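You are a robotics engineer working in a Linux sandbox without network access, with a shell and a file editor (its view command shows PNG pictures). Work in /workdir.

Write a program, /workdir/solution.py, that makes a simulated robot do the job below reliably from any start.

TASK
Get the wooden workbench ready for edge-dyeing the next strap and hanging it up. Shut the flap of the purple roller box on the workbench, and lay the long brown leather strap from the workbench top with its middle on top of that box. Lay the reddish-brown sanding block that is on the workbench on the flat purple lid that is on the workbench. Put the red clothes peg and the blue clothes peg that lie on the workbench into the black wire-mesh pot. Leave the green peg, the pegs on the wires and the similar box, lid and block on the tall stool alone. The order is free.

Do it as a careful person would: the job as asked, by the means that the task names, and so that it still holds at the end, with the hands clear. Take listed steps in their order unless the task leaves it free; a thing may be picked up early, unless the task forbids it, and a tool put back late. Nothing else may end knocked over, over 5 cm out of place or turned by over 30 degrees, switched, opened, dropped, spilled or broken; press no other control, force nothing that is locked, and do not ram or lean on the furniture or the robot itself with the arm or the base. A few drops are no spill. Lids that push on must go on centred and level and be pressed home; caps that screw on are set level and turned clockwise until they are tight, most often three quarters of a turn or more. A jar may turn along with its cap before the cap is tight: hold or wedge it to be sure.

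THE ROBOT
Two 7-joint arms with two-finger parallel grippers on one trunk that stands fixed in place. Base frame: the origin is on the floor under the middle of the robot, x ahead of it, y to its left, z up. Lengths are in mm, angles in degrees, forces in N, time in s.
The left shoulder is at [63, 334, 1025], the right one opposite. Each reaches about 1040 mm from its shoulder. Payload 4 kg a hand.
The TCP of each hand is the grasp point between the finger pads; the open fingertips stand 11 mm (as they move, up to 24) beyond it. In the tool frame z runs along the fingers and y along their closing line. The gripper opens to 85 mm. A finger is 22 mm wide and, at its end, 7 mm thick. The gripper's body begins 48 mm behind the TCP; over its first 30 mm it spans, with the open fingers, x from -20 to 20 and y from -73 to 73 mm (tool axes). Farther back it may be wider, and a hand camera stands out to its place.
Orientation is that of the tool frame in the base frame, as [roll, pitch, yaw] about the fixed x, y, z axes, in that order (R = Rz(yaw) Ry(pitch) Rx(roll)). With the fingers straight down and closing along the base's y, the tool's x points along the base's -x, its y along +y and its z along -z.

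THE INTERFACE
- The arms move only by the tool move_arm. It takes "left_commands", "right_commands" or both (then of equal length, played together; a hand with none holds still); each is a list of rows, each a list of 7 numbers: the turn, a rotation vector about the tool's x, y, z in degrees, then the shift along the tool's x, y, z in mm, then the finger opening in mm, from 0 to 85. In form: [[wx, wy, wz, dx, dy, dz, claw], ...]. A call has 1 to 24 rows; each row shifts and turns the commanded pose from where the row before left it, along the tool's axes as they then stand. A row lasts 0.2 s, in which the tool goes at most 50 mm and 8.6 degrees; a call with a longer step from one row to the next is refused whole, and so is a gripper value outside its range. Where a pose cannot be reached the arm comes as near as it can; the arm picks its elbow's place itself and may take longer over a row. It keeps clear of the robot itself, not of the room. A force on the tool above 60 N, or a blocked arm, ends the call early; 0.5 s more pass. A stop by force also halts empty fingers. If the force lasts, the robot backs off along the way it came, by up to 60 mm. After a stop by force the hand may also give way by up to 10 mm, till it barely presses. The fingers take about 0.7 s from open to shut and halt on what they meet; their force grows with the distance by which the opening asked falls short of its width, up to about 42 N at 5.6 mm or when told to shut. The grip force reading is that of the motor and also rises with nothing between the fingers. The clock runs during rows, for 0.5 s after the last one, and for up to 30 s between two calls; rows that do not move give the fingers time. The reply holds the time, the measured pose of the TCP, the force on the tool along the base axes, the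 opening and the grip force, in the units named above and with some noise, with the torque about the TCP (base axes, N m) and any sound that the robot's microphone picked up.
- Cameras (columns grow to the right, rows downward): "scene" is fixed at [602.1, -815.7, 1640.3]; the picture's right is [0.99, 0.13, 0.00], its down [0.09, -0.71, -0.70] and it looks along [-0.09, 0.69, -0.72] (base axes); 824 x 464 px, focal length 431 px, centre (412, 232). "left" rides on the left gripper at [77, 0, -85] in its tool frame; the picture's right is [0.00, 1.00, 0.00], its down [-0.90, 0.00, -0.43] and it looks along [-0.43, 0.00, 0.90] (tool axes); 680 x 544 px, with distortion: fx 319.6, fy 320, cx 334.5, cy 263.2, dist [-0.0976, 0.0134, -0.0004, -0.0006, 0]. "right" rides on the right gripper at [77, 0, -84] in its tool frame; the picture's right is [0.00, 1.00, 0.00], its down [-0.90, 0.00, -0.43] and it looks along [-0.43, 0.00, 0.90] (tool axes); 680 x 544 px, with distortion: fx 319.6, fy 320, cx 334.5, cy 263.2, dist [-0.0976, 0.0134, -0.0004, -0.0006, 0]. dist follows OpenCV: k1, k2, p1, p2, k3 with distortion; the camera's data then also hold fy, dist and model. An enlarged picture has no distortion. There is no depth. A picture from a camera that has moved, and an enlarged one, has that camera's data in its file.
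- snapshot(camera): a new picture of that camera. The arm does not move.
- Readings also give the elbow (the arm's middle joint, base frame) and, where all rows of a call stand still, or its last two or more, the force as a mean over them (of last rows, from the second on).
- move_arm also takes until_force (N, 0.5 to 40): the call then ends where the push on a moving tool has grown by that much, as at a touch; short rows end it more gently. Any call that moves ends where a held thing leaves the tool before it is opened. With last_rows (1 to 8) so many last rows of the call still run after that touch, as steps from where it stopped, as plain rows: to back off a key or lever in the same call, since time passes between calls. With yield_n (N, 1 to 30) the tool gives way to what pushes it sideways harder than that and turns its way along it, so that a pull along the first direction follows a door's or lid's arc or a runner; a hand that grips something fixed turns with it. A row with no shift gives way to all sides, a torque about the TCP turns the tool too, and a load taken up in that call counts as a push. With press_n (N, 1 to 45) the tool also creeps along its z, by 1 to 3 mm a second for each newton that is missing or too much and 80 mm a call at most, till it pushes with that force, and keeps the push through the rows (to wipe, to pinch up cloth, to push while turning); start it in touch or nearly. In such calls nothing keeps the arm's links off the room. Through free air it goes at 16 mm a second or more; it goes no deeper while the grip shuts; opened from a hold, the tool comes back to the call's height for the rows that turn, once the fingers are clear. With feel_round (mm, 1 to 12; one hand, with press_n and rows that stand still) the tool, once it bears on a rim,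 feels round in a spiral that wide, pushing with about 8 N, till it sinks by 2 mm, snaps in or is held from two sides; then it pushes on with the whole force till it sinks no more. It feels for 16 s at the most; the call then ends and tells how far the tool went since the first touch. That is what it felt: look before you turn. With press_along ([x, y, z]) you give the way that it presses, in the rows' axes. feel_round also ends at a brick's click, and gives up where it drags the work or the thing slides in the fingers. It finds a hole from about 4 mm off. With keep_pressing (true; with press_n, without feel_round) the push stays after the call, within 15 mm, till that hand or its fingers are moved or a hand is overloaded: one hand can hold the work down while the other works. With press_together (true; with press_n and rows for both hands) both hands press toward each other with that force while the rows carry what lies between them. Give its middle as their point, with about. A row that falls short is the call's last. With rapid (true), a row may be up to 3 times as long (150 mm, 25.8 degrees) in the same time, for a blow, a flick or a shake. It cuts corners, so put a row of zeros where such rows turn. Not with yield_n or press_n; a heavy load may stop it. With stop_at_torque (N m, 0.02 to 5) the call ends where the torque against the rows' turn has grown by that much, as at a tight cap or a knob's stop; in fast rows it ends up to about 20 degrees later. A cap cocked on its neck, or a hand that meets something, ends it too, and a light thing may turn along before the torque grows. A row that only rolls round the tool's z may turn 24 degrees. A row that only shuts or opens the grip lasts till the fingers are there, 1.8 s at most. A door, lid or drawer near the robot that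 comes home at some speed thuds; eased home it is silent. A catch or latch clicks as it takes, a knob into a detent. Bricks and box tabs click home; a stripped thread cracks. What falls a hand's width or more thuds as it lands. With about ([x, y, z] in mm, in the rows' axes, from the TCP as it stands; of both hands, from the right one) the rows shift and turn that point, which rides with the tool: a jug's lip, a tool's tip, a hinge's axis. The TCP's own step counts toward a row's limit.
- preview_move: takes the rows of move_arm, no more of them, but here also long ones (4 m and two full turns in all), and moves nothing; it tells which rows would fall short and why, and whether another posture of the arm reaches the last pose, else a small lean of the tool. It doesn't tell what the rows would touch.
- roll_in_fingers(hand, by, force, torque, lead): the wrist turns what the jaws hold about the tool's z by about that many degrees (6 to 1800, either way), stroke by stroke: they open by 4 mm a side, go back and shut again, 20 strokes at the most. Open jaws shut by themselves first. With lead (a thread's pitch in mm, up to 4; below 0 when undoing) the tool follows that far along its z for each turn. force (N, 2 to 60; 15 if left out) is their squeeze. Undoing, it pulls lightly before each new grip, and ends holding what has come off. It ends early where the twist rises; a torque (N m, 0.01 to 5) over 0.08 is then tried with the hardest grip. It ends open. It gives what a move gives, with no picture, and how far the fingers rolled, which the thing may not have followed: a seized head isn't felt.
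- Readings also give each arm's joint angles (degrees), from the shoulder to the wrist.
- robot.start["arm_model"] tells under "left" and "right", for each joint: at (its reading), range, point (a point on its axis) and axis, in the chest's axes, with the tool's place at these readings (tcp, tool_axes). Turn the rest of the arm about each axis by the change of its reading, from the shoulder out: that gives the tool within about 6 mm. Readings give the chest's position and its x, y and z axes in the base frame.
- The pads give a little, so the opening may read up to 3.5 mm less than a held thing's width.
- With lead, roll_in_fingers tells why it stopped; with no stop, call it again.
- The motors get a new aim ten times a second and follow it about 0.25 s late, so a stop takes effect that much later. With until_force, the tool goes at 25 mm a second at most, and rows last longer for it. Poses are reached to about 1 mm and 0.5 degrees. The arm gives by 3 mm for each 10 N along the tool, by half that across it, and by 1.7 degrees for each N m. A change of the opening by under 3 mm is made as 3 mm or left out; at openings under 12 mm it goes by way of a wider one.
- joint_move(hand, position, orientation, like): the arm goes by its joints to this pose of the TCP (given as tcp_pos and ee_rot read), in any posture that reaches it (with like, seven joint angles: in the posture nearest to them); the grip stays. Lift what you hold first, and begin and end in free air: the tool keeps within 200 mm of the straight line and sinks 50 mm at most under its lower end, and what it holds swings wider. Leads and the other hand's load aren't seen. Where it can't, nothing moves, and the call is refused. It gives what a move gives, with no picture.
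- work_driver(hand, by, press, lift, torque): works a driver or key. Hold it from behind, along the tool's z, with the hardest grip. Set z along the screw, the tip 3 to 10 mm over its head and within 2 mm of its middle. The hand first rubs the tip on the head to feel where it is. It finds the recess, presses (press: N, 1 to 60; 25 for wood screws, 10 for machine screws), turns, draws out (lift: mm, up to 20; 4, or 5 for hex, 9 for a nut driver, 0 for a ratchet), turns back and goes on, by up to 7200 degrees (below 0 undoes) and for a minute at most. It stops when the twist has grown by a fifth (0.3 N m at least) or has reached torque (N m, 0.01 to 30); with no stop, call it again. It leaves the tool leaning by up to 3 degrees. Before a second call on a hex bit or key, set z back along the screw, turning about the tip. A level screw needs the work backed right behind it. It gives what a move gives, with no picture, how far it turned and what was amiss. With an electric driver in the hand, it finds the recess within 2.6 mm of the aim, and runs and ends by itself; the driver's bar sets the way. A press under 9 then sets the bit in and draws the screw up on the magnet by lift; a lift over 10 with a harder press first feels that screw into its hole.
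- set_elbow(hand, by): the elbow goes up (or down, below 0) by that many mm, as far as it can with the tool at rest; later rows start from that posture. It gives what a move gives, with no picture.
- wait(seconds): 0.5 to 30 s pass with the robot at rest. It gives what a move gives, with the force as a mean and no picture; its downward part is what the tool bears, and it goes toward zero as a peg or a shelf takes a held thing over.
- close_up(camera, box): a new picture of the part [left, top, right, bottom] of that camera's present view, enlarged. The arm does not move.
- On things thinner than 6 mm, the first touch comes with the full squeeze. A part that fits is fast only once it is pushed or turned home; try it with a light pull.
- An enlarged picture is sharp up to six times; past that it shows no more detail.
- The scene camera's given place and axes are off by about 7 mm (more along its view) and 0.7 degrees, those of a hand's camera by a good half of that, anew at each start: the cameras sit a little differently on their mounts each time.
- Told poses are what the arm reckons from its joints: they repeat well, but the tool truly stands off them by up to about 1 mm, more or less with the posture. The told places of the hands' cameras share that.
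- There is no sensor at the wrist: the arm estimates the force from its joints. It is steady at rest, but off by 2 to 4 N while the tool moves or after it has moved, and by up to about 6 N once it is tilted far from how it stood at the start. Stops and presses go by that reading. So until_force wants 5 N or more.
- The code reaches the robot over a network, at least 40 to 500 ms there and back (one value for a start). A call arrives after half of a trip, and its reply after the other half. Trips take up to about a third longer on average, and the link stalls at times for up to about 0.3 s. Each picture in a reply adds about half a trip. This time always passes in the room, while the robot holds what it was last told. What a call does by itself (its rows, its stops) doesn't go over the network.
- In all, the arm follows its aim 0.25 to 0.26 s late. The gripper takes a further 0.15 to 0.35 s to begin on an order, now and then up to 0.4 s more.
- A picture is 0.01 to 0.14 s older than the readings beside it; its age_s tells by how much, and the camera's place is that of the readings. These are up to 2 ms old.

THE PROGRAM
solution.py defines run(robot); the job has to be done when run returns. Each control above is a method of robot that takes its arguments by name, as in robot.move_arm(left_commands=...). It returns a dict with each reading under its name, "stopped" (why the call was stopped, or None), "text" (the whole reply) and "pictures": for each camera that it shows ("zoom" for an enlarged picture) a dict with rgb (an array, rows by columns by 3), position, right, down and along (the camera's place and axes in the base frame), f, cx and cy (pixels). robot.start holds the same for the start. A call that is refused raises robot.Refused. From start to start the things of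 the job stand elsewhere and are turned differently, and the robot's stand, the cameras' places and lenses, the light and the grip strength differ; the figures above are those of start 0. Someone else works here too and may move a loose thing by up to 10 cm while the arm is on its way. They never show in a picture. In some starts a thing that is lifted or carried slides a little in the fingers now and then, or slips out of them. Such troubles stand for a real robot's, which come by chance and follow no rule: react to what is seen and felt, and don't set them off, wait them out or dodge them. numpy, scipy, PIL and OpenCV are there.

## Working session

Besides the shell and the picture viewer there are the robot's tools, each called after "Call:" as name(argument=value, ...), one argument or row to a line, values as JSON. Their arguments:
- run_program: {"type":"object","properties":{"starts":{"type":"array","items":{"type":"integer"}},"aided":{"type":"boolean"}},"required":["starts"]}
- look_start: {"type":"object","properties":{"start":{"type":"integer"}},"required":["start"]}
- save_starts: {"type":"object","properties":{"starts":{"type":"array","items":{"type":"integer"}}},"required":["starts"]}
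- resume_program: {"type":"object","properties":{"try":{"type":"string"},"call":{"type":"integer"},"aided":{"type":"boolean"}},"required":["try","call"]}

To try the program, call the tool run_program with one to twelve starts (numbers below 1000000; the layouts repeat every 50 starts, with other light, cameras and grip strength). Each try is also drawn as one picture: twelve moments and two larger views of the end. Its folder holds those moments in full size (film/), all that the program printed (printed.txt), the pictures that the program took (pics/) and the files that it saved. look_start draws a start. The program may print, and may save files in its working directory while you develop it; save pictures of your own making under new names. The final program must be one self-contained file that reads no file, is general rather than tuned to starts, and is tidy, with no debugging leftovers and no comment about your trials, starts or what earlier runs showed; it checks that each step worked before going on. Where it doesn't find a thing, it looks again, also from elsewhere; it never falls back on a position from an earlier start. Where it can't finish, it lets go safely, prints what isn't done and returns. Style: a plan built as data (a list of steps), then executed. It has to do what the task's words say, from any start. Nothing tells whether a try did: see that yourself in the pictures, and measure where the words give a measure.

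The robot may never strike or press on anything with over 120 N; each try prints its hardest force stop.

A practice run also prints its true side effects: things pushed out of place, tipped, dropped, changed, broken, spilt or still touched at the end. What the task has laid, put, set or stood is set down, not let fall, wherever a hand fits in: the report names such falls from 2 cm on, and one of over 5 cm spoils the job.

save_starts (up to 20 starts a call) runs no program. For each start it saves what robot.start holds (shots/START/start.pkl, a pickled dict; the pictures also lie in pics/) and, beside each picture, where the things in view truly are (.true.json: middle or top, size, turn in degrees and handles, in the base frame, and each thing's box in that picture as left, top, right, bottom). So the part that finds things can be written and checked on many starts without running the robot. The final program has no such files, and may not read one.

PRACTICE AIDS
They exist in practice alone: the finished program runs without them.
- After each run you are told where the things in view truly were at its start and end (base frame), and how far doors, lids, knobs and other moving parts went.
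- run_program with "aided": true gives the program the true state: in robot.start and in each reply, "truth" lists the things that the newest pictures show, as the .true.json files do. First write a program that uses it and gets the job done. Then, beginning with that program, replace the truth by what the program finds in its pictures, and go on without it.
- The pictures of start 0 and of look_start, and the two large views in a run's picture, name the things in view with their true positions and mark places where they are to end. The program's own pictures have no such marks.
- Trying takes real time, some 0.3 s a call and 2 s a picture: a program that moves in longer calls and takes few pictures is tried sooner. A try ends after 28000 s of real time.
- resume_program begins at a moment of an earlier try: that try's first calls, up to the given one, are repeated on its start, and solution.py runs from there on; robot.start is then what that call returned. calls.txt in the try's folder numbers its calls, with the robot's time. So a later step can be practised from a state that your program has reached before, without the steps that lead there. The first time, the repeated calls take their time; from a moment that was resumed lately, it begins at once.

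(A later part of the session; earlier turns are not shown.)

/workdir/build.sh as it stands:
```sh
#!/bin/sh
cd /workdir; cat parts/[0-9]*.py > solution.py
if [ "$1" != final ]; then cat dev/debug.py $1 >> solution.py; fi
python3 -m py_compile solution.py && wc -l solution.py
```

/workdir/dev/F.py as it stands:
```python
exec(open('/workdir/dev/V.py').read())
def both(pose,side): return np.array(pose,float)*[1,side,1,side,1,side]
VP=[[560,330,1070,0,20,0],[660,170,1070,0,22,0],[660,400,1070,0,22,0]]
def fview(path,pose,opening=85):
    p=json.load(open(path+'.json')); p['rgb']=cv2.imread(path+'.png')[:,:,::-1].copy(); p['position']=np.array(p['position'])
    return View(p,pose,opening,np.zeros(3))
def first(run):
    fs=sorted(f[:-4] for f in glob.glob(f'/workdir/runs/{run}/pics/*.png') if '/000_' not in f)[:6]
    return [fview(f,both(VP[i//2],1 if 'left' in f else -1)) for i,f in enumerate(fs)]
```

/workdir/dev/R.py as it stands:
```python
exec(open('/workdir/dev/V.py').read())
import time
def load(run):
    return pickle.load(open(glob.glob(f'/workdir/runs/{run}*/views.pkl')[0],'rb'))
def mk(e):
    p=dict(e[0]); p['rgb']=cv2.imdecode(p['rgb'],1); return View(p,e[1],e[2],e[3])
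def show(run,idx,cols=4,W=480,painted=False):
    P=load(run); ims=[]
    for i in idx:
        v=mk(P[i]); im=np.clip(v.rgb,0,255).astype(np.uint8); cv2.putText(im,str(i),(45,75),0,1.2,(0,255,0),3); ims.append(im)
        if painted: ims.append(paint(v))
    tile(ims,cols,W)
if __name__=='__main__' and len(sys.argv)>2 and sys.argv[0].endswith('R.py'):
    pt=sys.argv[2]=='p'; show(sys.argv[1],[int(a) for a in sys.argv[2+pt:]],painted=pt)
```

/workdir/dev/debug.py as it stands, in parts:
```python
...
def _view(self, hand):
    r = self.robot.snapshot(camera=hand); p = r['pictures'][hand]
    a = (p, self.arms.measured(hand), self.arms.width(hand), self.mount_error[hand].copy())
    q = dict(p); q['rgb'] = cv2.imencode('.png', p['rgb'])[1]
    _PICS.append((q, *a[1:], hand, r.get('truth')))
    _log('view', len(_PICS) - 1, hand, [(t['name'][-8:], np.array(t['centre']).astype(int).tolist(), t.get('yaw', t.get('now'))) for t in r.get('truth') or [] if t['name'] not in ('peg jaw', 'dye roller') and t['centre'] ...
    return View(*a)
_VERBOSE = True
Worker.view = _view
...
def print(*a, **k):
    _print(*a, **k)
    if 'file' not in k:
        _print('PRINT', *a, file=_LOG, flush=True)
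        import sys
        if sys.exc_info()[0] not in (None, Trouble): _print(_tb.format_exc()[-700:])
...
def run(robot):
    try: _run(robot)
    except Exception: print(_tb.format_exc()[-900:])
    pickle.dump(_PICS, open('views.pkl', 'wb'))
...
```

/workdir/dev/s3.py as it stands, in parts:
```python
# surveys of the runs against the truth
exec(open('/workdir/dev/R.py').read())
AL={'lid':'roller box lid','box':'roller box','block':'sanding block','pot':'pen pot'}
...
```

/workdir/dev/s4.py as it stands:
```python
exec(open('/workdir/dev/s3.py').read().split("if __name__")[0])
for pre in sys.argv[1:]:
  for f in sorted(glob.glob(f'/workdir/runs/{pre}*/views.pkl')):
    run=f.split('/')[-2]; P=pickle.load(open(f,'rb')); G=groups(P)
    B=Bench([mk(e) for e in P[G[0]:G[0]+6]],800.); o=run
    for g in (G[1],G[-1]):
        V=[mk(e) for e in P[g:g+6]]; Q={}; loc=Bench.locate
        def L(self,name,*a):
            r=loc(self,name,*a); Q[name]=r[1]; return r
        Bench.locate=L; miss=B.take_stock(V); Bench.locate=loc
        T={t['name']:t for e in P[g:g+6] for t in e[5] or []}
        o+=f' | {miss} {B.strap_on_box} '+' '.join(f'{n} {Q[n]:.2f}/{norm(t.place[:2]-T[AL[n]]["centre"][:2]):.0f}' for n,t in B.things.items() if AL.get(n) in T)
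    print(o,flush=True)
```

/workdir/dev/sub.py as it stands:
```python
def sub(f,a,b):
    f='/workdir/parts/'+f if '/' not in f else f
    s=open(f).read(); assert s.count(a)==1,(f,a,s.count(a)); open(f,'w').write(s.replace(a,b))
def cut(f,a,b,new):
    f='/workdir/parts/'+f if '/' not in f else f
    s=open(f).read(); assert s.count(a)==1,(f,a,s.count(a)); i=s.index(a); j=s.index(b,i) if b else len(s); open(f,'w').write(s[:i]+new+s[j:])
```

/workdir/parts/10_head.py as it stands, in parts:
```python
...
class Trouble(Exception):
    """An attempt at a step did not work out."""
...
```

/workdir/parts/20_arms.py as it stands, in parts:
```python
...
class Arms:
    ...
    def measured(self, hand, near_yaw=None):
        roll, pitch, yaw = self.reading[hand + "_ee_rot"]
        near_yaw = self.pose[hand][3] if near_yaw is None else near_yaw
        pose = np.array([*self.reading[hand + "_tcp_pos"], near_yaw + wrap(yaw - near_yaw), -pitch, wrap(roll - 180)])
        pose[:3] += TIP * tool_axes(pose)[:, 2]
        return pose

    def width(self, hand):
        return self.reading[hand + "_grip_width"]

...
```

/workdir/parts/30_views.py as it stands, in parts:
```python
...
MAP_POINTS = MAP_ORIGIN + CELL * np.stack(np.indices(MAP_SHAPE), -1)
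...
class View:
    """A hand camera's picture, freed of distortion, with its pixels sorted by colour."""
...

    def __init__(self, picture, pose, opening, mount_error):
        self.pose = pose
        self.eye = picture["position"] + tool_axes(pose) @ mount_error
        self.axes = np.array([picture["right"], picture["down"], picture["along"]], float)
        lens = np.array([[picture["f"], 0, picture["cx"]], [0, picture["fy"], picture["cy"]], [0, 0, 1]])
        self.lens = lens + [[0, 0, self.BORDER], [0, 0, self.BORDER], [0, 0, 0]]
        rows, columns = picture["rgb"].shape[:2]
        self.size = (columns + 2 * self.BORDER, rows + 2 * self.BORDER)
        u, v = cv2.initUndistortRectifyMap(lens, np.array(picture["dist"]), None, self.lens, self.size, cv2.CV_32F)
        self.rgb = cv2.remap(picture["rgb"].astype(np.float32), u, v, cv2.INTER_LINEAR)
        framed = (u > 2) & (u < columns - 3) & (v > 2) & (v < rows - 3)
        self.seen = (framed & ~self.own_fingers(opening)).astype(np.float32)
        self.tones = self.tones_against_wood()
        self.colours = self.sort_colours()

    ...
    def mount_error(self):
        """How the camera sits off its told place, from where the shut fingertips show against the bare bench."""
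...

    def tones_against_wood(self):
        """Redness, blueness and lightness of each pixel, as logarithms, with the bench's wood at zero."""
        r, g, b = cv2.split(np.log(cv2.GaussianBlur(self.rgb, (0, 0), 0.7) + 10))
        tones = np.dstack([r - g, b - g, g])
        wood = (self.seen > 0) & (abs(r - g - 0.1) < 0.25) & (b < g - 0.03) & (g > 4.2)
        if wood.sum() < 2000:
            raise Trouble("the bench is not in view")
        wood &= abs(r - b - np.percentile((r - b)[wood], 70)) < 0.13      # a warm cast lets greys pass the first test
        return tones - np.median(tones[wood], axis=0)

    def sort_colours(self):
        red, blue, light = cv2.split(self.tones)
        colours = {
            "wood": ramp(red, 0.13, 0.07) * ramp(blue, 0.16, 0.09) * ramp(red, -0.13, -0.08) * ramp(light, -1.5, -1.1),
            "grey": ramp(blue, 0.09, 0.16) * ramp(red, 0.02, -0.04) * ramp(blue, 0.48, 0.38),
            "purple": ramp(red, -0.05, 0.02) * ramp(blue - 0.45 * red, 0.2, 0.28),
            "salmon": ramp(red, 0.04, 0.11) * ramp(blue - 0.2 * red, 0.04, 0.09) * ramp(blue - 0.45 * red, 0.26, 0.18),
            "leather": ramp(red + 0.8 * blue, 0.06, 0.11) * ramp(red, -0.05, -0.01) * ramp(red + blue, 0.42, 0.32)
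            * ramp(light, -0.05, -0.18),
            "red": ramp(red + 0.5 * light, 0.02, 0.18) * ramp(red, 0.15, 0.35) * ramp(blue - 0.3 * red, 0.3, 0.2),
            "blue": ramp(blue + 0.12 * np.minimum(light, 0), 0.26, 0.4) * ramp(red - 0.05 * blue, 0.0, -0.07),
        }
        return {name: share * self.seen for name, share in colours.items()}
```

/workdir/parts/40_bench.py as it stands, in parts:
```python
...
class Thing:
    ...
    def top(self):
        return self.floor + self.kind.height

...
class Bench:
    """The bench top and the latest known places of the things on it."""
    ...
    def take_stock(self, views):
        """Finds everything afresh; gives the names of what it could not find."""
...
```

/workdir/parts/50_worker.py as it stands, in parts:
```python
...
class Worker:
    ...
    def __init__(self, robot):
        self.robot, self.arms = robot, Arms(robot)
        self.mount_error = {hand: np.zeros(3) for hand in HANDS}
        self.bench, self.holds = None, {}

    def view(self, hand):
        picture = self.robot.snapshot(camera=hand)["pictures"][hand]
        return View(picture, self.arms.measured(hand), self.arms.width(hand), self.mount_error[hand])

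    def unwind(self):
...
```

```bash
cd /workdir; cat > /tmp/p.py <<'E'
exec(open('/workdir/dev/sub.py').read())
cut('30_views.py','    def tones_against_wood','    def sort_colours','''    def tones_against_wood(self, wood):
        """Redness, blueness and lightness of each pixel, as logarithms, less those of the bench's wood; and these.

        A camera whose tone of wood is not known yet must have the bench in most of its picture's upper half.
        """
        r, g, b = cv2.split(np.log(cv2.GaussianBlur(self.rgb, (0, 0), 0.7) + 10))
        tones, seen, half = np.dstack([r - g, b - g, g]), self.seen > 0, self.size[1] // 2
        if wood is None:
            wood = np.median(tones[:half][seen[:half]], axis=0)
        alike = seen & (abs(tones - wood) < [0.1, 0.14, 0.7]).all(-1)
        if alike.sum() < 2000:
            raise Trouble("the bench is not in view")
        wood = np.median(tones[alike], axis=0)
        return tones - wood, wood

''')
sub('30_views.py','def __init__(self, picture, pose, opening, mount_error):','def __init__(self, picture, pose, opening, mount_error, wood=None):')
sub('30_views.py','self.tones = self.tones_against_wood()','self.tones, self.wood = self.tones_against_wood(wood)')
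sub('50_worker.py','''        return View(picture, self.arms.measured(hand), self.arms.width(hand), self.mount_error[hand])
''','''        view = View(picture, self.arms.measured(hand), self.arms.width(hand), self.mount_error[hand],
                    self.wood_tone.get(hand))
        self.wood_tone.setdefault(hand, view.wood)
        return view
''')
sub('50_worker.py','self.bench, self.holds = None, {}','self.bench, self.holds, self.wood_tone = None, {}, {}')
sub('dev/debug.py','    return View(*a)\n','    v = View(*a, self.wood_tone.get(hand)); self.wood_tone.setdefault(hand, v.wood); return v\n')
sub('dev/R.py',"""def load(run):
    return pickle.load(open(glob.glob(f'/workdir/runs/{run}*/views.pkl')[0],'rb'))
def mk(e):
    p=dict(e[0]); p['rgb']=cv2.imdecode(p['rgb'],1); return View(p,e[1],e[2],e[3])""",
"""WOOD={}
def load(run):
    P=pickle.load(open(glob.glob(f'/workdir/runs/{run}*/views.pkl')[0],'rb')); WOOD.clear()
    for e in P[:2]: WOOD[e[4]]=mk(e).wood
    return P
def mk(e,gain=None):
    p=dict(e[0]); p['rgb']=cv2.imdecode(p['rgb'],1)
    if gain is not None: p['rgb']=np.clip(p['rgb']*gain,0,255).astype(np.uint8)
    return View(p,e[1],e[2],e[3],WOOD.get(e[4]))""")
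for f in ('dev/s3.py','dev/s4.py'): sub(f,"P=pickle.load(open(f,'rb'))","P=load(run+'/.')")
sub('dev/R.py',"glob.glob(f'/workdir/runs/{run}*/views.pkl')[0]","glob.glob(f'/workdir/runs/{run[:-2]}/views.pkl' if run.endswith('/.') else f'/workdir/runs/{run}*/views.pkl')[0]")
E
python3 /tmp/p.py; cat > /tmp/d.py <<'E'
exec(open('/workdir/dev/F.py').read())
for s in range(20,30):
    vs=first(f'022_start{s}'); B=Bench(vs,800.); miss=B.take_stock(vs); top=B.inset>0
    print(s,miss,'front %.0f'%B.front,B.ends,'back',round(B.back),'fill %.3f'%(top[MAP_POINTS[...,0]<B.back].sum()*4/((B.back-B.front)*np.ptp(B.ends))),*[f'{n}{t.place.astype(int)}' for n,t in B.things.items()])
E
python3 /tmp/d.py; nproc; (python3 dev/s4.py 018 > /tmp/s4a.txt & python3 dev/s4.py 019 >/tmp/s4b.txt; wait); cat /tmp/s4a.txt /tmp/s4b.txt
```

```text
20 [] front 572 [-610.  676.] back 940 fill 1.016 lid[646  25   1] box[ 641 -119  159] pot[ 677 -360    0] block[672 194 154] red peg[ 785 -349  288] blue peg[ 786 -230  289]
21 [] front 520 [-520.  766.] back 891 fill 1.020 lid[619 415  60] box[603  63 414] pot[ 611 -156    0] block[676 557 170] red peg[ 740 -254  289] blue peg[ 741 -134  289]
22 [] front 518 [-562.  724.] back 891 fill 1.018 lid[693  77  29] box[593 -66  81] pot[ 634 -313    0] block[694 490  59] red peg[ 735 -297  290] blue peg[ 735 -177  288]
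23 [] front 524 [-616.  680.] back 896 fill 1.010 lid[649  98  43] box[ 662 -214   89] pot[ 579 -491    0] block[741 346  84] red peg[ 746 -348  287] blue peg[ 746 -227  289]
24 [] front 472 [-620.  674.] back 844 fill 1.022 lid[667  80  56] box[ 552 -182   75] pot[ 630 -474    0] block[701 388  60] red peg[ 689 -353  288] blue peg[ 689 -229  290]
25 [] front 570 [-556.  726.] back 940 fill 1.014 lid[732 103  11] box[688 -35  89] pot[ 663 -291    0] block[763 233  41] red peg[ 790 -293  288] blue peg[ 789 -173  289]
26 [] front 474 [-618.  668.] back 841 fill 1.021 lid[687 316  -6] box[627  21 247] pot[ 703 -464    0] block[541 296  83] red peg[ 692 -353  288] blue peg[ 693 -231  288]
27 [] front 472 [-516.  770.] back 845 fill 1.019 lid[612 331 122] box[524  22 225] pot[ 505 -121    0] block[695 138 163] red peg[ 689 -251  289] blue peg[ 688 -131  289]
28 [] front 568 [-608.  678.] back 940 fill 1.016 lid[702  74 103] box[ 661 -127  184] pot[ 702 -278    0] block[641 255  -6] red peg[ 787 -348  288] blue peg[ 786 -229  289]
29 [] front 526 [-564.  728.] back 901 fill 1.019 lid[612 -33 101] box[762 -34  70] pot[ 750 -423    0] block[732 140 114] red peg[ 743 -295  289] blue peg[ 744 -174  289]
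2
018_start0 | [] False lid 0.88/5 box 0.79/5 pot 0.40/8 block 0.84/2 | [] True lid 0.72/5 box 0.51/15 pot 0.37/7 block 0.58/3
018_start1 | [] False lid 0.91/1 box 0.79/3 pot 0.65/1 block 0.90/4 | ['red peg'] True lid 0.90/2 box 0.61/3 pot 0.53/1 block 0.79/1
018_start10 | [] False lid 0.92/5 box 0.73/5 pot 0.58/2 block 0.85/5 | ['red peg'] True lid 0.90/5 box 0.56/5 pot 0.47/2 block 0.80/4
018_start11 | [] False lid 0.94/1 box 0.76/4 pot 0.45/4 block 0.80/2 | [] True lid 0.90/1 box 0.55/4 pot 0.36/4 block 0.74/1
018_start14 | [] False lid 0.78/7 box 0.80/4 pot 0.54/3 block 0.75/7 | [] True lid 0.75/7 box 0.50/4 pot 0.52/2 block 0.66/5
018_start15 | [] False lid 0.84/6 box 0.57/5 pot 0.60/9 block 0.79/2 | [] True lid 0.85/6 box 0.41/2 pot 0.50/10 block 0.69/2
018_start16 | [] False lid 0.96/3 box 0.85/2 pot 0.50/4 block 0.93/2 | ['red peg'] True lid 0.86/3 box 0.59/4 pot 0.49/3 block 0.80/3
018_start3 | [] False lid 0.93/2 box 0.58/5 pot 0.41/1 block 0.86/1 | ['red peg'] True lid 0.77/1 box 0.54/3 pot 0.28/1 block 0.72/1
018_start4 | [] False lid 0.94/3 box 0.79/3 pot 0.27/4 block 0.87/5 | [] True lid 0.88/3 box 0.60/5 pot 0.23/4 block 0.83/3
018_start6 | [] False lid 0.85/3 box 0.65/5 pot 0.34/9 block 0.79/1 | ['red peg'] True lid 0.83/3 box 0.45/4 pot 0.21/9 block 0.77/2
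018_start7 | [] False lid 0.96/2 box 0.77/1 pot 0.48/5 block 0.83/1 | ['red peg'] True lid 0.95/3 box 0.60/1 pot 0.33/5 block 0.80/4
018_start8 | [] False lid 0.91/2 box 0.72/5 pot 0.54/1 block 0.74/0 | [] True lid 0.88/4 box 0.54/5 pot 0.50/3 block 0.81/2
019_start18 | [] False lid 0.96/3 box 0.81/2 pot 0.44/5 block 0.84/6 | [] True lid 0.91/3 box 0.62/4 pot 0.30/3 block 0.86/3
019_start19 | [] False lid 0.87/3 box 0.62/11 pot 0.36/2 block 0.80/4 | [] True lid 0.86/4 box 0.46/8 pot 0.23/2 block 0.81/3
019_start52 | [] False lid 0.92/6 box 0.87/5 pot 0.53/3 block 0.83/3 | ['red peg'] True lid 0.73/5 box 0.59/7 pot 0.45/2 block 0.57/5
019_start55 | [] False lid 0.95/4 box 0.80/5 pot 0.59/3 block 0.88/2 | [] True lid 0.93/3 box 0.58/6 pot 0.59/4 block 0.78/4
019_start59 | [] False lid 0.93/2 box 0.78/5 pot 0.61/3 block 0.75/4 | [] True lid 0.73/2 box 0.60/5 pot 0.57/2 block 0.77/3
019_start61 | [] False lid 0.93/3 box 0.83/1 pot 0.49/5 block 0.80/1 | [] True lid 0.88/2 box 0.66/3 pot 0.45/5 block 0.72/2
019_start62 | [] False lid 0.89/3 box 0.74/4 pot 0.39/2 block 0.87/2 | [] True lid 0.74/3 box 0.52/4 pot 0.26/1 block 0.69/3
019_start63 | [] False lid 0.93/6 box 0.81/4 pot 0.47/3 block 0.88/5 | [] True lid 0.89/6 box 0.51/6 pot 0.42/4 block 0.78/6
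019_start65 | [] False lid 0.90/2 box 0.70/5 pot 0.55/6 block 0.84/1 | [] True lid 0.89/2 box 0.56/6 pot 0.34/7 block 0.77/4
019_start67 | [] False lid 0.93/4 box 0.78/5 pot 0.74/3 block 0.88/4 | [] True lid 0.66/3 box 0.55/6 pot 0.49/3 block 0.41/4
```

```bash
cd /workdir; ./build.sh; cat parts/60_job.py parts/70_plan.py
```

```text
1574 solution.py


# ---------------------------------------------------------------- the steps

@dataclass
class Grasp:
    """How a kind of thing is taken from above."""
    spots: tuple            # along the thing, the best first
    askew: tuple            # turns of the hand against the thing that still work
    opening: float
    width: float
    lowest: float           # the fingertips stay between these heights over the thing's floor
    highest: float


PEG_GRASP = Grasp((3,), (0, -15, 15, -25, 25, -35, 35, -45, 45), 46.0, 26.0, 0.5, 3.5)
BLOCK_GRASP = Grasp((0, -12, 12, -24, 24), (0, -10, 10, -20, 20), 80.0, 54.0, 2.0, 8.0)

PINCH_OPENING = 52.0
PINCH_PITCH = ((520.0, 760.0), (6.0, 24.0))     # the fingers lean more, the farther from the robot they are
PINCH_FOLD = 19.0           # length of strap that goes into the fold on the inner side of a pinch
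PINCH_STAGE = (35.0, 70.0)  # from how far back and up the hand looks at the strap
PINCH_LIFT = 45.0
PINCH_OFFSETS = np.arange(380.0, 170.0, -20.0)
STRAP_CARRY = 200.0
STRAP_STRETCH = 5.0         # how far the taut strap is stretched on its way down, to keep it straight
STRAP_BOW = 16.0            # how far its middle springs toward the robot once it is let go
RELEASE_OPENING = 80.0      # wide, so that the fold cannot wedge between the pads
RELEASE_HEIGHTS = (16.0, 31.0, 46.0)


@dataclass
class Lane:
    """Where the taut strap comes down past the pot's rim and where it ends; where each hand holds and lets go."""
    entry: np.ndarray
    place: np.ndarray
    offsets: dict
    heights: dict


def strap_pose(point, z, yaw, roll=0.0):
    """The pose whose near fingertip corners, which make the pinch, stand at this point and height."""
    pitch = np.interp(point[..., 0], *PINCH_PITCH)
    pose = np.stack(np.broadcast_arrays(point[..., 0], point[..., 1], z, yaw, pitch, roll), -1)
    pose[..., :3] += 7 * tool_axes(pose)[..., 0]
    return pose


def strap_holding(place, offset, z, slack=0.0, roll=0.0):
    """The pose of the hand that holds the strap at this offset from its middle, the middle being at this place."""
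    side = np.sign(offset)
    reach = offset - side * (PINCH_FOLD + slack / 2)
    return strap_pose(place[..., :2] + reach[..., None] * heading(place[..., 2] + 90), z, place[..., 2], -side * roll)


class Job(Worker):
    def __init__(self, robot):
        super().__init__(robot)
        self.flap_pressed_home, self.block_set_down = False, False

    def require(self, names):
        known = self.bench.things.keys() | ({"strap"} if self.bench.strap else set())
        if not known >= set(names):
            raise Trouble("not found: " + ", ".join(sorted(set(names) - known)))

    # ---- the flap

    def flap_is_shut(self):
        return self.flap_pressed_home and "box" in self.bench.things and self.bench.things["box"].kind is SHUT_BOX

    def flap_way(self, start, along, over_hinge):
        """From a pose behind the flap, the pose this far in front of the hinge and over it."""
        box = self.bench.things["box"]
        aside = np.clip(to_thing(box.place, start[..., :2])[..., 1], HINGE[1] - 15, HINGE[1] + 15)
        pose = start.copy()
        pose[..., :2] = to_bench(box.place, np.stack(np.broadcast_arrays(HINGE[0] + along, aside), -1))
        pose[..., 2] = box.floor + HINGE[2] + over_hinge - lowest_corner(start, 0.0)
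        return pose

    def plan_flap(self, hands):
        box = self.bench.things["box"]
        behind, aside, turn, pitch, roll = with_leans(grid([48, 42], np.arange(-30, 31, 10), np.arange(-120, 121, 30)))
        points = to_bench(box.place, HINGE[:2] + np.c_[-behind, aside])
        poses = np.c_[points, np.full(len(turn), box.floor + HINGE[2] + 38), wrap(box.place[2] + turn), pitch, roll]
        cost = 0.3 * abs(aside) + (48 - behind) + 0.08 * abs(turn) + 10 * (abs(turn) > 90) + 0.5 * np.hypot(pitch, roll)

        def clearance(batch):
            start = poses[batch]
            way = np.array([start, self.flap_way(start, 0, 38), self.flap_way(start, 44, 0)])
            behind_flap = Thing(OPEN_BOX, box.place, box.floor).gap(hand_at(start, 0.0)).min(-1)
            return np.minimum(self.bench.clearance(way, 0.0, ignore=["box"]).min(0), 4 * behind_flap)

        hand, best = self.choose(hands, poses, cost, clearance)
        return hand, poses[best]

    def shut_flap(self):
        """Pushes the flap over from behind with the shut fingers and presses it home."""
        arms = self.arms
        hand, start = self.home_in("box", self.plan_flap, [(0, 90), (0, 25)], opening=0.0)
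        clicks = arms.clicks
        self.hover({hand: start}, direct=True)
        arms.go({hand: self.flap_way(start, 24, 36)}, step=5.0, until_force=self.GUARD)
        arms.move({hand: self.flap_way(start, 44, 18)}, step=5.0, until_force=self.GUARD)
        touched = arms.feel(hand, self.flap_way(start, 44, -6), force=8.0)
        if not touched:
            raise Trouble("the flap was not under the fingers")
        for force in (14.0, 22.0, 32.0, 44.0):
            if arms.clicks == clicks:
                arms.press(hand, force, [0.0] * 8)
        self.flap_pressed_home = arms.clicks > clicks or arms.pose[hand][2] < self.flap_way(start, 44, 7)[2]
        self.look_over(hand, "box", [OPEN_BOX, SHUT_BOX])

    def look_over(self, hand, name, kinds):
        """Finds a thing afresh from above its last place."""
        bench = self.bench
        point = bench.things[name].place[:2]
        self.rise([hand])
        self.hover({hand: np.array([*point, bench.height, self.arms.pose[hand][3], 0, 0])}, back=25, up=170)
        view = self.view(hand)
        thing, quality = bench.locate(name, kinds, [view], bench.work_area() & (norm(MAP_POINTS - point) < 70))
        if quality <= FAIR_MATCH:
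            raise Trouble(f"the {name} does not show where it should be")
        bench.things[name] = thing
        return view

    # ---- picking and placing

    def pick(self, name, grasp):
        arms, bench = self.arms, self.bench

        def plan(hands):
            thing = bench.things[name]
            spot, askew, flip, pitch, roll = with_leans(grid(grasp.spots, grasp.askew, [0, 180]))
            points = to_bench(thing.place, np.c_[spot, 0 * spot])
            poses = np.c_[points, 0 * spot, wrap(thing.place[2] + askew + flip), pitch, roll]
            lowest = np.minimum(lowest_corner(poses, grasp.opening), lowest_corner(poses, grasp.width))
            poses[:, 2] = thing.floor + grasp.lowest - lowest
            upper_tip = poses[:, 2] + tip_shortfall(grasp.width) + grasp.width / 2 * np.sin(np.radians(abs(roll)))
            cost = 0.25 * abs(spot - grasp.spots[0]) + 0.4 * abs(askew) + 0.5 * abs(pitch) + abs(roll)
            cost += 6 * np.maximum(upper_tip - thing.floor - grasp.highest, 0) ** 2
            ignore = [other for other, under in bench.things.items() if other == name or under.top <= thing.floor + 1]
            hand, best = self.choose(hands, poses, cost, lambda i: bench.clearance(poses[i], grasp.opening, ignore))
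            return hand, poses[best]

        hand, pose = self.home_in(name, plan, [(0, TRAVEL), (0, 36)], grasp.opening)
        self.hover({hand: pose}, up=20, direct=True)
        if arms.feel(hand, pose):
            if arms.pose[hand][2] > pose[2] + 4:
                raise Trouble(f"the fingers came down on something beside the {name}")
            arms.move({hand: lifted(arms.pose[hand], 1.0)})
        arms.grip([hand], 0.0)
        self.holds[hand] = Hold(name, arms.pose[hand] * [1, 1, 1, 1, 1, 0], bench.things.pop(name))
        if not 0.3 * grasp.width < arms.width(hand) < grasp.width + 10:
            raise Trouble(f"the fingers did not close on the {name}")
        self.rise([hand])
        self.check_grip(hand)
        return hand

    def placings(self, hand, middle, yaws):
        """Poses that bring the middle of the held thing's underside to this point, with the thing's tilt at each."""
        hold = self.holds[hand]
        yaw, pitch, roll = with_leans(wrap(yaws)[:, None])
        poses = np.c_[np.zeros((len(yaw), 3)), yaw, pitch, roll]
        axes = tool_axes(poses)
        poses[:, :3] = middle - axes @ hold.in_tool(at_height(hold.thing.place[:2], hold.thing.floor))
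        return poses, np.degrees(np.arccos(np.clip(axes[:, 2] @ tool_axes(hold.pose)[2], -1, 1)))

    # ---- the pegs

    def peg_is_potted(self, name):
        return name in self.bench.potted

    def pot_peg(self, name):
        """Takes the peg by its spring and lets it go as deep in the pot as the fingers get."""
        arms, bench = self.arms, self.bench
        hand = self.pick(name, PEG_GRASP)

        def plan(hands):
            pot = bench.things["pot"]
            poses, tilt = self.placings(hand, at_height(pot.place[:2], pot.top - 27), np.arange(-120.0, 121.0, 15.0))
            cost = 0.2 * tilt + abs(poses[:, 4]) + 2 * abs(poses[:, 5])
            _, best = self.choose(hands, poses, cost, lambda i: bench.clearance(poses[i], 36.0, ["pot", *PEGS]))
            return hand, poses[best]

        for _ in range(4):
            _, pose = self.home_in("pot", plan, [(0, 70), (0, 40)], hands=[hand])
            self.hover({hand: pose}, up=36, direct=True)
            arms.feel(hand, pose, force=5.0)
            self.check_grip(hand)
            if arms.pose[hand][2] < pose[2] + 12 and self.is_in_pot(hand):
                break
            self.rise([hand])
        else:
            raise Trouble(f"the {name} does not go into the pot")
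        arms.grip([hand], arms.width(hand) + 9)
        del self.holds[hand]
        self.rise([hand])
        self.look_into_pot()
        if name not in bench.potted:
            raise Trouble(f"the {name} does not show in the pot")

    def is_in_pot(self, hand):
        """Whether the pot's outline shows round the held peg. Deep in the hand's shadow it shows but faintly."""
        view = self.see_past_hold(hand, self.view(hand))
        held = self.holds[hand].corners(view.pose).mean(0)[:2]
        place, quality = Matcher(POT, [view], self.bench.height).fit(np.append(held, 0.0))
        return quality > FAIR_MATCH / 2 and norm(place[:2] - held) < 20

    # ---- the block

    def block_is_on_lid(self):
        block, lid = self.bench.things.get("block"), self.bench.things.get("lid")
        return bool(self.block_set_down and block and lid and lid.gap(block.place[:2]) < -28)

    def lay_block(self):
        """Takes the block across its width and sets it on the middle of the lid, lengthwise if it can."""
        arms, bench = self.arms, self.bench
        self.block_set_down = False
        hand = self.pick("block", BLOCK_GRASP)
        hold, stages = self.holds[hand], [(65, 120), (45, 45)]

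        def plan(hands):
            lid = bench.things["lid"]
            lengthwise = lid.place[2] - hold.thing.place[2] + hold.pose[3]
            poses, tilt = self.placings(hand, at_height(lid.place[:2], lid.top), lengthwise + np.arange(0, 360, 15))
            cost = 3 * tilt + 0.25 * abs(wrap(poses[:, 3] - lengthwise, 180))
            cost += 30 * ramp(map_value(bench.inset, stood_off(poses, *stages[0])[:, :2]), 50, 0)

            def clearance(batch):
                way = np.array([poses[batch], stood_off(poses[batch], *stages[1])])
                load = bench.gap(hold.corners(way), ["lid"]).min(-1)
                return np.minimum(bench.clearance(way, BLOCK_GRASP.opening, ["lid"]), load).min(0)

            return hand, poses[self.choose(hands, poses, cost, clearance)[1]]

        _, pose = self.home_in("lid", plan, stages, hands=[hand])
        self.hover({hand: pose}, up=20, direct=True)
        touched = arms.feel(hand, lifted(pose, -10))
        self.check_grip(hand)
        if not touched:
            raise Trouble("the lid was not under the block")
        arms.grip([hand], BLOCK_GRASP.opening)
        del self.holds[hand]
        self.block_set_down = True
        bench.things["block"] = replace(hold.thing, place=bench.things["lid"].place)
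        bench.follow([self.look_over(hand, "block", [BLOCK])], "lid")

    # ---- the strap

    def strap_is_laid(self):
        return self.bench.strap_on_box

    def pinch_costs(self, hand):
        """The offsets from the strap's middle at which this hand can pinch it, with their costs."""
        bench, strap = self.bench, self.bench.strap
        offsets = SIDE[hand] * PINCH_OFFSETS
        poses = strap_pose(strap.at(offsets), bench.height + 2, strap.square(offsets))
        way = np.array([[self.arms.within_reach(hand, pose) for pose in part]
                        for part in (poses, stood_off(poses, *PINCH_STAGE))])
        cost = 1.5 * (PINCH_OFFSETS[0] - PINCH_OFFSETS) + crowding(bench.clearance(way, PINCH_OPENING).min(0))
        usable = (offsets > strap.offsets[0] + 35) & (offsets < strap.offsets[-1] - 35) & np.isfinite(cost)
        usable &= (map_value(bench.inset, strap.at(offsets)) > 25) & (self.arms.spare_reach(hand, way[0]) > -2)
        if not usable.any():
            raise Trouble(f"the {hand} hand cannot get at the strap")
        return dict(zip(offsets[usable], cost[usable]))

    def lane_costs(self, places):
        """For straight lines across the box, what speaks against each, and the room that it leaves to the pot."""
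        bench, box = self.bench, self.bench.things["box"]
        points = to_bench(places[:, None], grid([0], np.linspace(-STRAP_LENGTH / 2, STRAP_LENGTH / 2, 89)))
        middles = to_bench(places[:, None], grid([0, -STRAP_BOW, -2 * STRAP_BOW], [0]))
        costs = 0.1 * abs(places[:, 2]) + (norm(middles[:, 1] - box.place[:2]) / 5) ** 2
        costs += 40 * ramp(box.gap(middles).max(-1), -30, 0) ** 2
        front = points[..., 0].min(-1) - bench.front        # along the front edge the strap would slide off
        costs += 60 * ramp(front, 55, 5) ** 2 + 10 * np.maximum(5 - front, 0)
        costs += 0.2 * STRAP_LENGTH * (map_value(bench.inset, points) < 0).mean(-1)
        costs += crowding(bench.back - 10 - points[..., 0].max(-1))
        gaps = {name: thing.gap(points).min(-1) - STRAP_WIDTH / 2 for name, thing in bench.things.items()}
        room = gaps.pop("pot", np.full(len(places), np.inf))
        for name in gaps.keys() - {"box"}:
            costs += 3 * ramp(gaps[name], 30, 8) + 6 * ramp(gaps[name], 8, -5)
        return costs + 0.6 * crowding(room), room

    def plan_lane(self, pinch_costs):
        """The best line across the box at whose ends the hands can let go."""
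        bench = self.bench
        turn, aside = grid(np.arange(-60, 61, 1.5), STRAP_BOW + np.arange(-28, 25, 4)).T
        places = np.c_[bench.things["box"].place[:2] + aside[:, None] * heading(turn), turn]
        costs, room = self.lane_costs(places)
        best = (np.inf, None)
        for i in np.argsort(costs):
            if costs[i] >= best[0]:
                break
            total, lane = costs[i], Lane(places[i].copy(), places[i], {}, {})
            if room[i] < 22:
                pot_side = np.sign(to_thing(places[i], bench.things["pot"].place)[0])
                lane.entry[:2] -= pot_side * (22 - room[i]) * heading(turn[i])
            for hand, options in pinch_costs.items():
                offset, rise = grid(list(options), RELEASE_HEIGHTS).T
                poses = strap_holding(places[i], offset, bench.height + rise)
                cost = np.repeat(list(options.values()), len(RELEASE_HEIGHTS)) + 0.4 * rise
                cost += crowding(bench.clearance(poses, RELEASE_OPENING))
                cost += 1e3 * (self.arms.spare_reach(hand, poses) < -30)
                total += cost.min()
                lane.offsets[hand], lane.heights[hand] = offset[cost.argmin()], bench.height + rise[cost.argmin()]
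            best = min(best, (total, lane), key=lambda choice: choice[0])
        if best[0] > 700:
            raise Trouble("there is no room for the strap across the box")
        return best[1]

    def pinch_pose(self, hand, offset, slid):
        """The pose for a pinch at this offset as the hand's camera now shows the strap, which may have slid along."""
        bench, strap, view = self.bench, self.bench.strap, self.view(hand)
        line = trace_strap([view], bench.height + 2, bench.work_area())
        if line is None:
            raise Trouble("the strap is not where it was")
        old_end, along = strap.line[-1 if offset > 0 else 0], heading(strap.square(offset) + 90)
        end = line[np.argmax(offset * line @ along)]
        around_end = at_height(end + grid([-12, 12], [-12, 12]), bench.height)
        if view.sample(view.seen, around_end).min() > 0.9 and map_value(bench.inset, old_end) > 25:
            slid = (end - old_end) @ along
        point = strap.at(offset) + slid * along
        nearest = norm(line - point).argmin()
        stretch = line[max(nearest - 15, 0):nearest + 16]
        pose = strap_pose(line[nearest], bench.height + 2, wrap(bearing(stretch[-1] - stretch[0]) - 90, 180))
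        if abs(slid) > 60 or norm(line[nearest] - point) > 70 or bench.clearance(pose, PINCH_OPENING) < 0:
            raise Trouble("the strap is not where it was")
        return pose

    def pinch(self, hand, offset, slid):
        """Pinches up a fold of the strap and lifts it a little toward the middle; gives where it took it."""
        arms, bench = self.arms, self.bench
        pose = strap_pose(bench.strap.at(offset + slid), bench.height + 2, bench.strap.square(offset))
        for spot in offset - SIDE[hand] * np.array([0, 12, 5, 18]):
            for _ in range(2):
                self.hover({hand: pose}, *PINCH_STAGE, opening=PINCH_OPENING, direct=spot != offset)
                before, pose = pose, self.pinch_pose(hand, spot, slid)
                if norm(pose[:2] - before[:2]) < 25:
                    break
            self.hover({hand: pose}, up=12, direct=True)
            if not arms.feel(hand, lifted(pose, -14)) or arms.pose[hand][2] > pose[2] + 8:
                raise Trouble(f"the {hand} hand did not come down on the strap")
            arms.slipped.discard(hand)
            arms.press(hand, 10.0, [PINCH_OPENING] * 2 + [0.0] * 6)
            self.holds[hand] = Hold("strap", pose)
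            inward = -SIDE[hand] * heading(pose[3] + 90)
            arms.go({hand: pose + [*(PINCH_LIFT / 2 * inward), PINCH_LIFT, 0, 0, 0]}, step=10.0)
            if arms.width(hand) > 1.2:
                return spot, pose[:2] - 7 * tool_axes(pose)[:2, 0]
            arms.go({hand: lifted(pose, 6)}, step=10.0)
            arms.grip([hand], PINCH_OPENING)
            del self.holds[hand]
        raise Trouble(f"the {hand} hand cannot pinch up the strap")

    def pinch_strap(self, wanted):
        """Takes the strap near each end; gives the offsets, and the place of the straight line between the pinches."""
        left, left_point = self.pinch("left", wanted["left"], 0.0)
        right, right_point = self.pinch("right", wanted["right"], PINCH_FOLD)
        chord = left_point - right_point
        middle = left_point - chord * left / (left - right)
        return {"left": left, "right": right}, np.append(middle, bearing(chord) - 90)

    def pull_taut(self, offsets):
        """Draws the hands apart until the strap pulls back; gives the slack that they then stand at."""
        arms = self.arms
        apart = np.r_[32 * heading(bearing(arms.pose["left"] - arms.pose["right"])), 0, 0, 0, 0]
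        targets = {hand: arms.pose[hand] + SIDE[hand] * apart for hand in HANDS}
        never_taut = arms.move(targets, step=2.0, until_force=6.0)
        for hand in HANDS:
            self.check_grip(hand)
        if never_taut:
            raise Trouble("the strap does not come taut")
        return offsets["left"] - offsets["right"] - 2 * PINCH_FOLD - norm((arms.pose["left"] - arms.pose["right"])[:2])

    def carry_strap(self, offsets, start, goal, step=20.0, **options):
        """Moves both hands from one stand of (x, y, yaw, left z, right z, slack, roll) to another."""
        way = abs(goal - start)
        length = norm(way[:2]) + np.radians(way[2]) * STRAP_LENGTH / 2 + way[3:5].max()
        count = int(np.ceil(length / step + way[6] / 6)) + 1
        stands = np.linspace(start, goal, count + 1)[1:]
        paths = {hand: strap_holding(stands[:, :3], np.full(count, offsets[hand]), stands[:, 3 + i], *stands[:, 5:].T)
                 for i, hand in enumerate(HANDS)}
        arrived = self.arms.follow(paths, give=8.0, **options)
        for hand in HANDS:
            self.check_grip(hand)
        if not arrived:
            raise Trouble("carrying the strap was stopped: " + self.arms.reading["stopped"])
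        return goal

    def lay_strap(self):
        """Lifts the strap near both ends, carries it over the box and lowers it across, drawn taut."""
        arms, bench = self.arms, self.bench
        self.survey()
        self.require(["strap", "box"])
        if bench.things["box"].kind is not SHUT_BOX:
            raise Trouble("the flap is still open")
        lane = self.plan_lane({hand: self.pinch_costs(hand) for hand in HANDS})
        offsets, place = self.pinch_strap(lane.offsets)
        slack = self.pull_taut(offsets)
        low, high = bench.height + PINCH_LIFT, bench.height + STRAP_CARRY
        stand = self.carry_strap(offsets, np.r_[place, low, low, slack, 0], np.r_[place, high, high, slack, 0])
        lane = self.plan_lane({hand: {offsets[hand]: 0.0} for hand in HANDS})
        for _ in range(3):
            stand = self.carry_strap(offsets, stand, np.r_[lane.entry, high, high, slack, 14])
            views = [self.view(hand) for hand in HANDS]
            before = {name: thing.place for name, thing in bench.things.items()}
            for name in before:
                bench.follow(views, name, least_seen=0.7)
            if all(norm((bench.things[name].place - was)[:2]) < 12 for name, was in before.items()):
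                break
            lane = self.plan_lane({hand: {offsets[hand]: 0.0} for hand in HANDS})
        stand = self.carry_strap(offsets, stand, np.r_[lane.entry, high - 60, high - 60, slack + 6, 0])
        stand[5] = slack = self.pull_taut(offsets) - STRAP_STRETCH
        under_rim, last = bench.height + POT.height - 25, [lane.heights[hand] for hand in HANDS]
        for goal in (np.r_[lane.entry, under_rim, under_rim, slack, 0], np.r_[lane.place, last, slack + 2, 0]):
            stand = self.carry_strap(offsets, stand, goal, step=5.0, until_force=15.0)
        arms.grip(HANDS, RELEASE_OPENING)
        self.holds = {}
        self.survey()


# ---------------------------------------------------------------- the plan

@dataclass
class Step:
    title: str
    needs: tuple
    action: object
    is_done: object
    arguments: tuple = ()


PLAN = [
    Step("shut the flap of the roller box", ("box",), Job.shut_flap, Job.flap_is_shut),
    Step("put the red peg into the pot", ("red peg", "pot"), Job.pot_peg, Job.peg_is_potted, ("red peg",)),
    Step("put the blue peg into the pot", ("blue peg", "pot"), Job.pot_peg, Job.peg_is_potted, ("blue peg",)),
    Step("lay the sanding block on the lid", ("block", "lid"), Job.lay_block, Job.block_is_on_lid),
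    Step("lay the strap across the roller box", (), Job.lay_strap, Job.strap_is_laid),
]
ATTEMPTS = 4
ROUNDS = 3


def attempt(title, *actions):
    """Runs the actions in turn; tells whether all went through, and says why if not."""
    try:
        for action in actions:
            action()
    except Exception as mishap:
        print(f"{title}: {mishap}")
        return False
    return True


def persist(title, *actions):
    if not any(attempt(title, *actions) for _ in range(ATTEMPTS)):
        raise Trouble(title + " failed")


def carry_out(job, step):
    """Tries a step until it is seen to be done; after a mishap it lets go and looks the bench over."""
    for _ in range(ATTEMPTS):
        if step.is_done(job, *step.arguments):
            return
        if not attempt(step.title, partial(job.require, step.needs), partial(step.action, job, *step.arguments)):
            persist("looking the bench over", job.let_go, job.survey)


def left_to_do(job):
    return [step for step in PLAN if job.bench is None or not step.is_done(job, *step.arguments)]


def work(job):
    persist("finding the bench", job.get_bearings, job.survey)
    for _ in range(ROUNDS):
        for step in left_to_do(job):
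            carry_out(job, step)


def run(robot):
    job = Job(robot)
    attempt("giving up", partial(work, job))
    if job.bench is not None:
        attempt("clearing the hands", job.let_go, partial(job.park, HANDS))
    print("\n".join("not done: " + step.title for step in left_to_do(job)) or "all steps are done")
```

```bash
cd /workdir; cat parts/10_head.py parts/20_arms.py
```

```text
"""Ready the workbench: shut the roller box, pegs into the pot, block on the lid, strap across the box.

Lengths are in mm, angles in degrees, forces in N.
A hand's pose is [x, y, z, yaw, pitch, roll]: the middle of the shut fingertips, the heading of the
tool's x, the lean of the fingers toward that heading, and their lean to the left of it.
A thing's place is [x, y, yaw] on the bench.
"""
import copy
import itertools
from dataclasses import dataclass, replace
from functools import partial

import cv2
import numpy as np
from scipy import ndimage
from scipy.spatial.transform import Rotation

HANDS = ("left", "right")

TIP = 24.0              # shut fingertips beyond the TCP
OPEN = 85.0
TRAVEL = 140.0          # fingertips over the bench on their way, above all that stands in the work area


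class Trouble(Exception):
    """An attempt at a step did not work out."""


# ---------------------------------------------------------------- geometry

def heading(angle):
    a = np.radians(angle)
    return np.stack([np.cos(a), np.sin(a)], -1)


def bearing(vector):
    return np.degrees(np.arctan2(vector[..., 1], vector[..., 0]))


def wrap(angle, period=360.0):
    return (angle + period / 2) % period - period / 2


def norm(vector):
    return np.linalg.norm(vector, axis=-1)


def turned(points, angle):
    c, s = np.cos(np.radians(angle)), np.sin(np.radians(angle))
    return np.stack([c * points[..., 0] - s * points[..., 1], s * points[..., 0] + c * points[..., 1]], -1)


def to_bench(place, points):
    return place[..., :2] + turned(np.asarray(points, float), place[..., 2])


def to_thing(place, points):
    return turned(points[..., :2] - place[:2], -place[2])


def at_height(points, z):
    return np.concatenate([points, np.broadcast_to(z, points.shape[:-1])[..., None]], -1)


def grid(*axes):
    return np.array(list(itertools.product(*axes)), float)


def tool_axes(pose):
    angles = np.stack([180 + pose[..., 5], -pose[..., 4], pose[..., 3]], -1)
    return Rotation.from_euler("xyz", angles.reshape(-1, 3), degrees=True).as_matrix().reshape(*pose.shape[:-1], 3, 3)


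def lifted(pose, by):
    return pose + [0, 0, by, 0, 0, 0]


def tip_shortfall(opening):
    """How far the fingertips stand behind their shut place at this opening."""
    link = 57.15
    return link - np.sqrt(link ** 2 - (opening / 2 - 6) ** 2)


def fingertip_corners(opening):
    half = opening / 2
    return grid([-11, 11], [-half - 7, -half, half, half + 7], [-tip_shortfall(opening)])


def lowest_corner(pose, opening):
    """Height of the lowest fingertip corner over the pose's point."""
    return (tool_axes(pose)[..., 2, :] @ fingertip_corners(opening).T).min(-1)


def hand_points(opening):
    """Points on the outside of the hand, in tool axes from the pose's point."""
    half, short = opening / 2, tip_shortfall(opening)
    knuckle = 63 + 10 * opening / OPEN
    profile = [(11, half + 7, short), (11, half + 13, short + 15), (12, half + 17, short + 28),
               (14, half + 32, short + 43), (14, (half + 32 + knuckle) / 2, short / 2 + 62),
               (14, knuckle, 82), (14, knuckle - 3, 100), (20, half + 10, short + 45), (20, 25, 75)]
    fingers = [grid([-x, 0, x], [-y, y], [-back]) for x, y, back in profile]
    rings = [at_height(radius * heading(np.arange(0, 360, 30)), -back)
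             for radius, back in ((40, 100), (45, 130), (48, 170), (48, 240), (50, 330))]
    fittings = [grid([55, 80, 108], [-24, 0, 24], [-95, -145]), grid([-62], [-22, 22], [-105, -150]),
                grid([90], [-45, 0, 45], [-190, -230])]
    return np.concatenate([fingertip_corners(opening)] + fingers + rings + fittings)


def hand_at(poses, opening):
    return poses[..., None, :3] + hand_points(opening) @ tool_axes(poses).swapaxes(-1, -2)

# ---------------------------------------------------------------- arms

class Arms:
    """Moves the hands through poses and keeps the latest readings."""

    STRETCH_MARGIN = 7.0
    WRIST_TURN = 130.0
    PLAIN_POSTURE = [0, 20, 0, 75, 0, 70, 0]        # elbow up, no joint wound up

    def __init__(self, robot):
        self.robot = robot
        self.reading, self.clicks, self.slipped = robot.start, 0, set()
        self.pose, self.opening, self.shoulder, self.span, self.wrist = {}, {}, {}, {}, {}
        for hand in HANDS:
            model = robot.start["arm_model"][hand]
            joints = np.array(model["point"]) + robot.start["chest position"]
            self.shoulder[hand] = np.append(joints[0, :2], joints[1, 2])
            self.span[hand] = norm(joints[3] - joints[1]) + norm(joints[5] - joints[3]) - self.STRETCH_MARGIN
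            self.wrist[hand] = norm(np.subtract(model["tcp"], model["point"][5])) + TIP
            self.opening[hand] = OPEN
            wound = model["axis"][6][2] * model["at"][6]
            self.pose[hand] = self.measured(hand, near_yaw=wound)

    def measured(self, hand, near_yaw=None):
        roll, pitch, yaw = self.reading[hand + "_ee_rot"]
        near_yaw = self.pose[hand][3] if near_yaw is None else near_yaw
        pose = np.array([*self.reading[hand + "_tcp_pos"], near_yaw + wrap(yaw - near_yaw), -pitch, wrap(roll - 180)])
        pose[:3] += TIP * tool_axes(pose)[:, 2]
        return pose

    def width(self, hand):
        return self.reading[hand + "_grip_width"]

    def note(self, reading):
        self.reading = reading
        self.clicks += any(line.startswith("heard") and "click" in line for line in reading["text"].splitlines())
        if self.stopped_by_slip():
            self.slipped |= {hand for hand in HANDS if hand + " hand" in reading["stopped"]}

    def stopped_by_slip(self):
        return "left the tool" in (self.reading["stopped"] or "")

    def spare_reach(self, hand, pose):
        """How much farther the arm could stretch; negative where the pose is out of reach."""
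        arm = pose[..., :3] - self.wrist[hand] * tool_axes(pose)[..., 2] - self.shoulder[hand]
        wound_up = np.abs(pose[..., 3] - bearing(arm)) > self.WRIST_TURN
        return np.where(wound_up, -1e3, self.span[hand] - norm(arm))

    def within_reach(self, hand, pose):
        """The pose, with the fingers leaning away from the shoulder as far as the arm's length demands."""
        away = heading(bearing(pose[:2] - self.shoulder[hand][:2]) - pose[3])
        options = pose + np.arange(0, 50, 0.5)[:, None] * [0, 0, 0, 0, *away]
        return options[np.argmax(self.spare_reach(hand, options) >= -1)]

    def move(self, targets, step=40.0, opening=None, **options):
        """Goes straight to {hand: pose}; tells whether the whole way was gone without a stop."""
        count = 1
        for hand, target in targets.items():
            way = target - self.pose[hand]
            count = max(count, np.ceil(norm(way[:3]) / step), np.ceil(norm(way[3:]) / 7.0))
            if opening is not None:
                self.opening[hand] = opening
        shares = np.arange(1, count + 1) / count
        return self.follow({hand: self.pose[hand] + shares[:, None] * (target - self.pose[hand])
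                            for hand, target in targets.items()}, **options)

    def follow(self, paths, **options):
        """Goes through {hand: poses}, a pose a row; tells whether the whole way was gone without a stop."""
        paths = {hand: [self.within_reach(hand, pose) for pose in path] for hand, path in paths.items()}
        return all(self.play({hand: path[i:i + 24] for hand, path in paths.items()}, **options)
                   for i in range(0, max(map(len, paths.values())), 24))

    def play(self, paths, give=2.5, **options):
        """One call of rows. A hand that ends more than `give` off its last pose counts as standing where it is."""
        commands = {}
        for hand, path in paths.items():
            poses = np.array([self.pose[hand], *path])
            axes = tool_axes(poses)
            shifts = np.einsum("nij,ni->nj", axes[:-1], np.diff(poses[:, :3] - TIP * axes[:, :, 2], axis=0))
            turns = Rotation.from_matrix(axes[:-1].transpose(0, 2, 1) @ axes[1:]).as_rotvec(degrees=True)
            commands[hand + "_commands"] = np.c_[turns, shifts, np.full(len(path), self.opening[hand])].tolist()
        self.note(self.robot.move_arm(**commands, **options))
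        for hand, path in paths.items():
            self.pose[hand] = path[-1]
            error = self.measured(hand) - path[-1]
            if self.reading["stopped"] or norm(error[:3]) > give or norm(error[3:]) > 0.6 * give:
                self.pose[hand] = path[-1] + error
        return not self.reading["stopped"]

    def go(self, targets, **options):
        """A move through free air, which has to arrive."""
        for _ in range(3):
            if not self.move(targets, **options) and not self.stopped_by_slip():
                raise Trouble("a move was stopped: " + self.reading["stopped"])
            if all(norm((self.pose[h] - self.within_reach(h, t))[:3]) < 1 for h, t in targets.items()):
                return
        if any(norm((self.pose[h] - t)[:3]) > 8 for h, t in targets.items()):
            raise Trouble("a hand did not get to its place")

    def feel(self, hand, target, force=6.0):
        """Goes gently toward the target; tells whether the hand touched something on the way."""
        unstopped = self.move({hand: target}, step=4.0, until_force=force)
        return not unstopped or norm((self.pose[hand] - target)[:3]) > 4

    def grip(self, hands, opening):
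        for hand in hands:
            self.opening[hand] = opening
        self.play({hand: [self.pose[hand]] * 3 for hand in hands})

    def press(self, hand, force, openings):
        """Pushes straight down with this force while the fingers go through these openings."""
        commands = {hand + "_commands": [[0.0] * 6 + [opening] for opening in openings]}
        down = -tool_axes(self.pose[hand])[2]
        self.note(self.robot.move_arm(**commands, press_n=force, press_along=down.tolist()))
        self.opening[hand], self.pose[hand] = openings[-1], self.measured(hand)

    def settle(self):
        self.note(self.robot.wait(seconds=0.5))

    def unwind(self, hand, pose):
        """Takes an arm whose joints are wound up to this pose in the plain posture."""
        if abs(np.subtract(self.reading[hand + "_joint angles"], self.PLAIN_POSTURE)).max() > 70:
            tcp = pose[:3] - TIP * tool_axes(pose)[:, 2]
            self.note(self.robot.joint_move(hand=hand, position=tcp.tolist(), like=self.PLAIN_POSTURE,
                                            orientation=[float(180 + pose[5]), float(-pose[4]), float(pose[3])]))
            self.pose[hand] = self.measured(hand, near_yaw=pose[3])
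```

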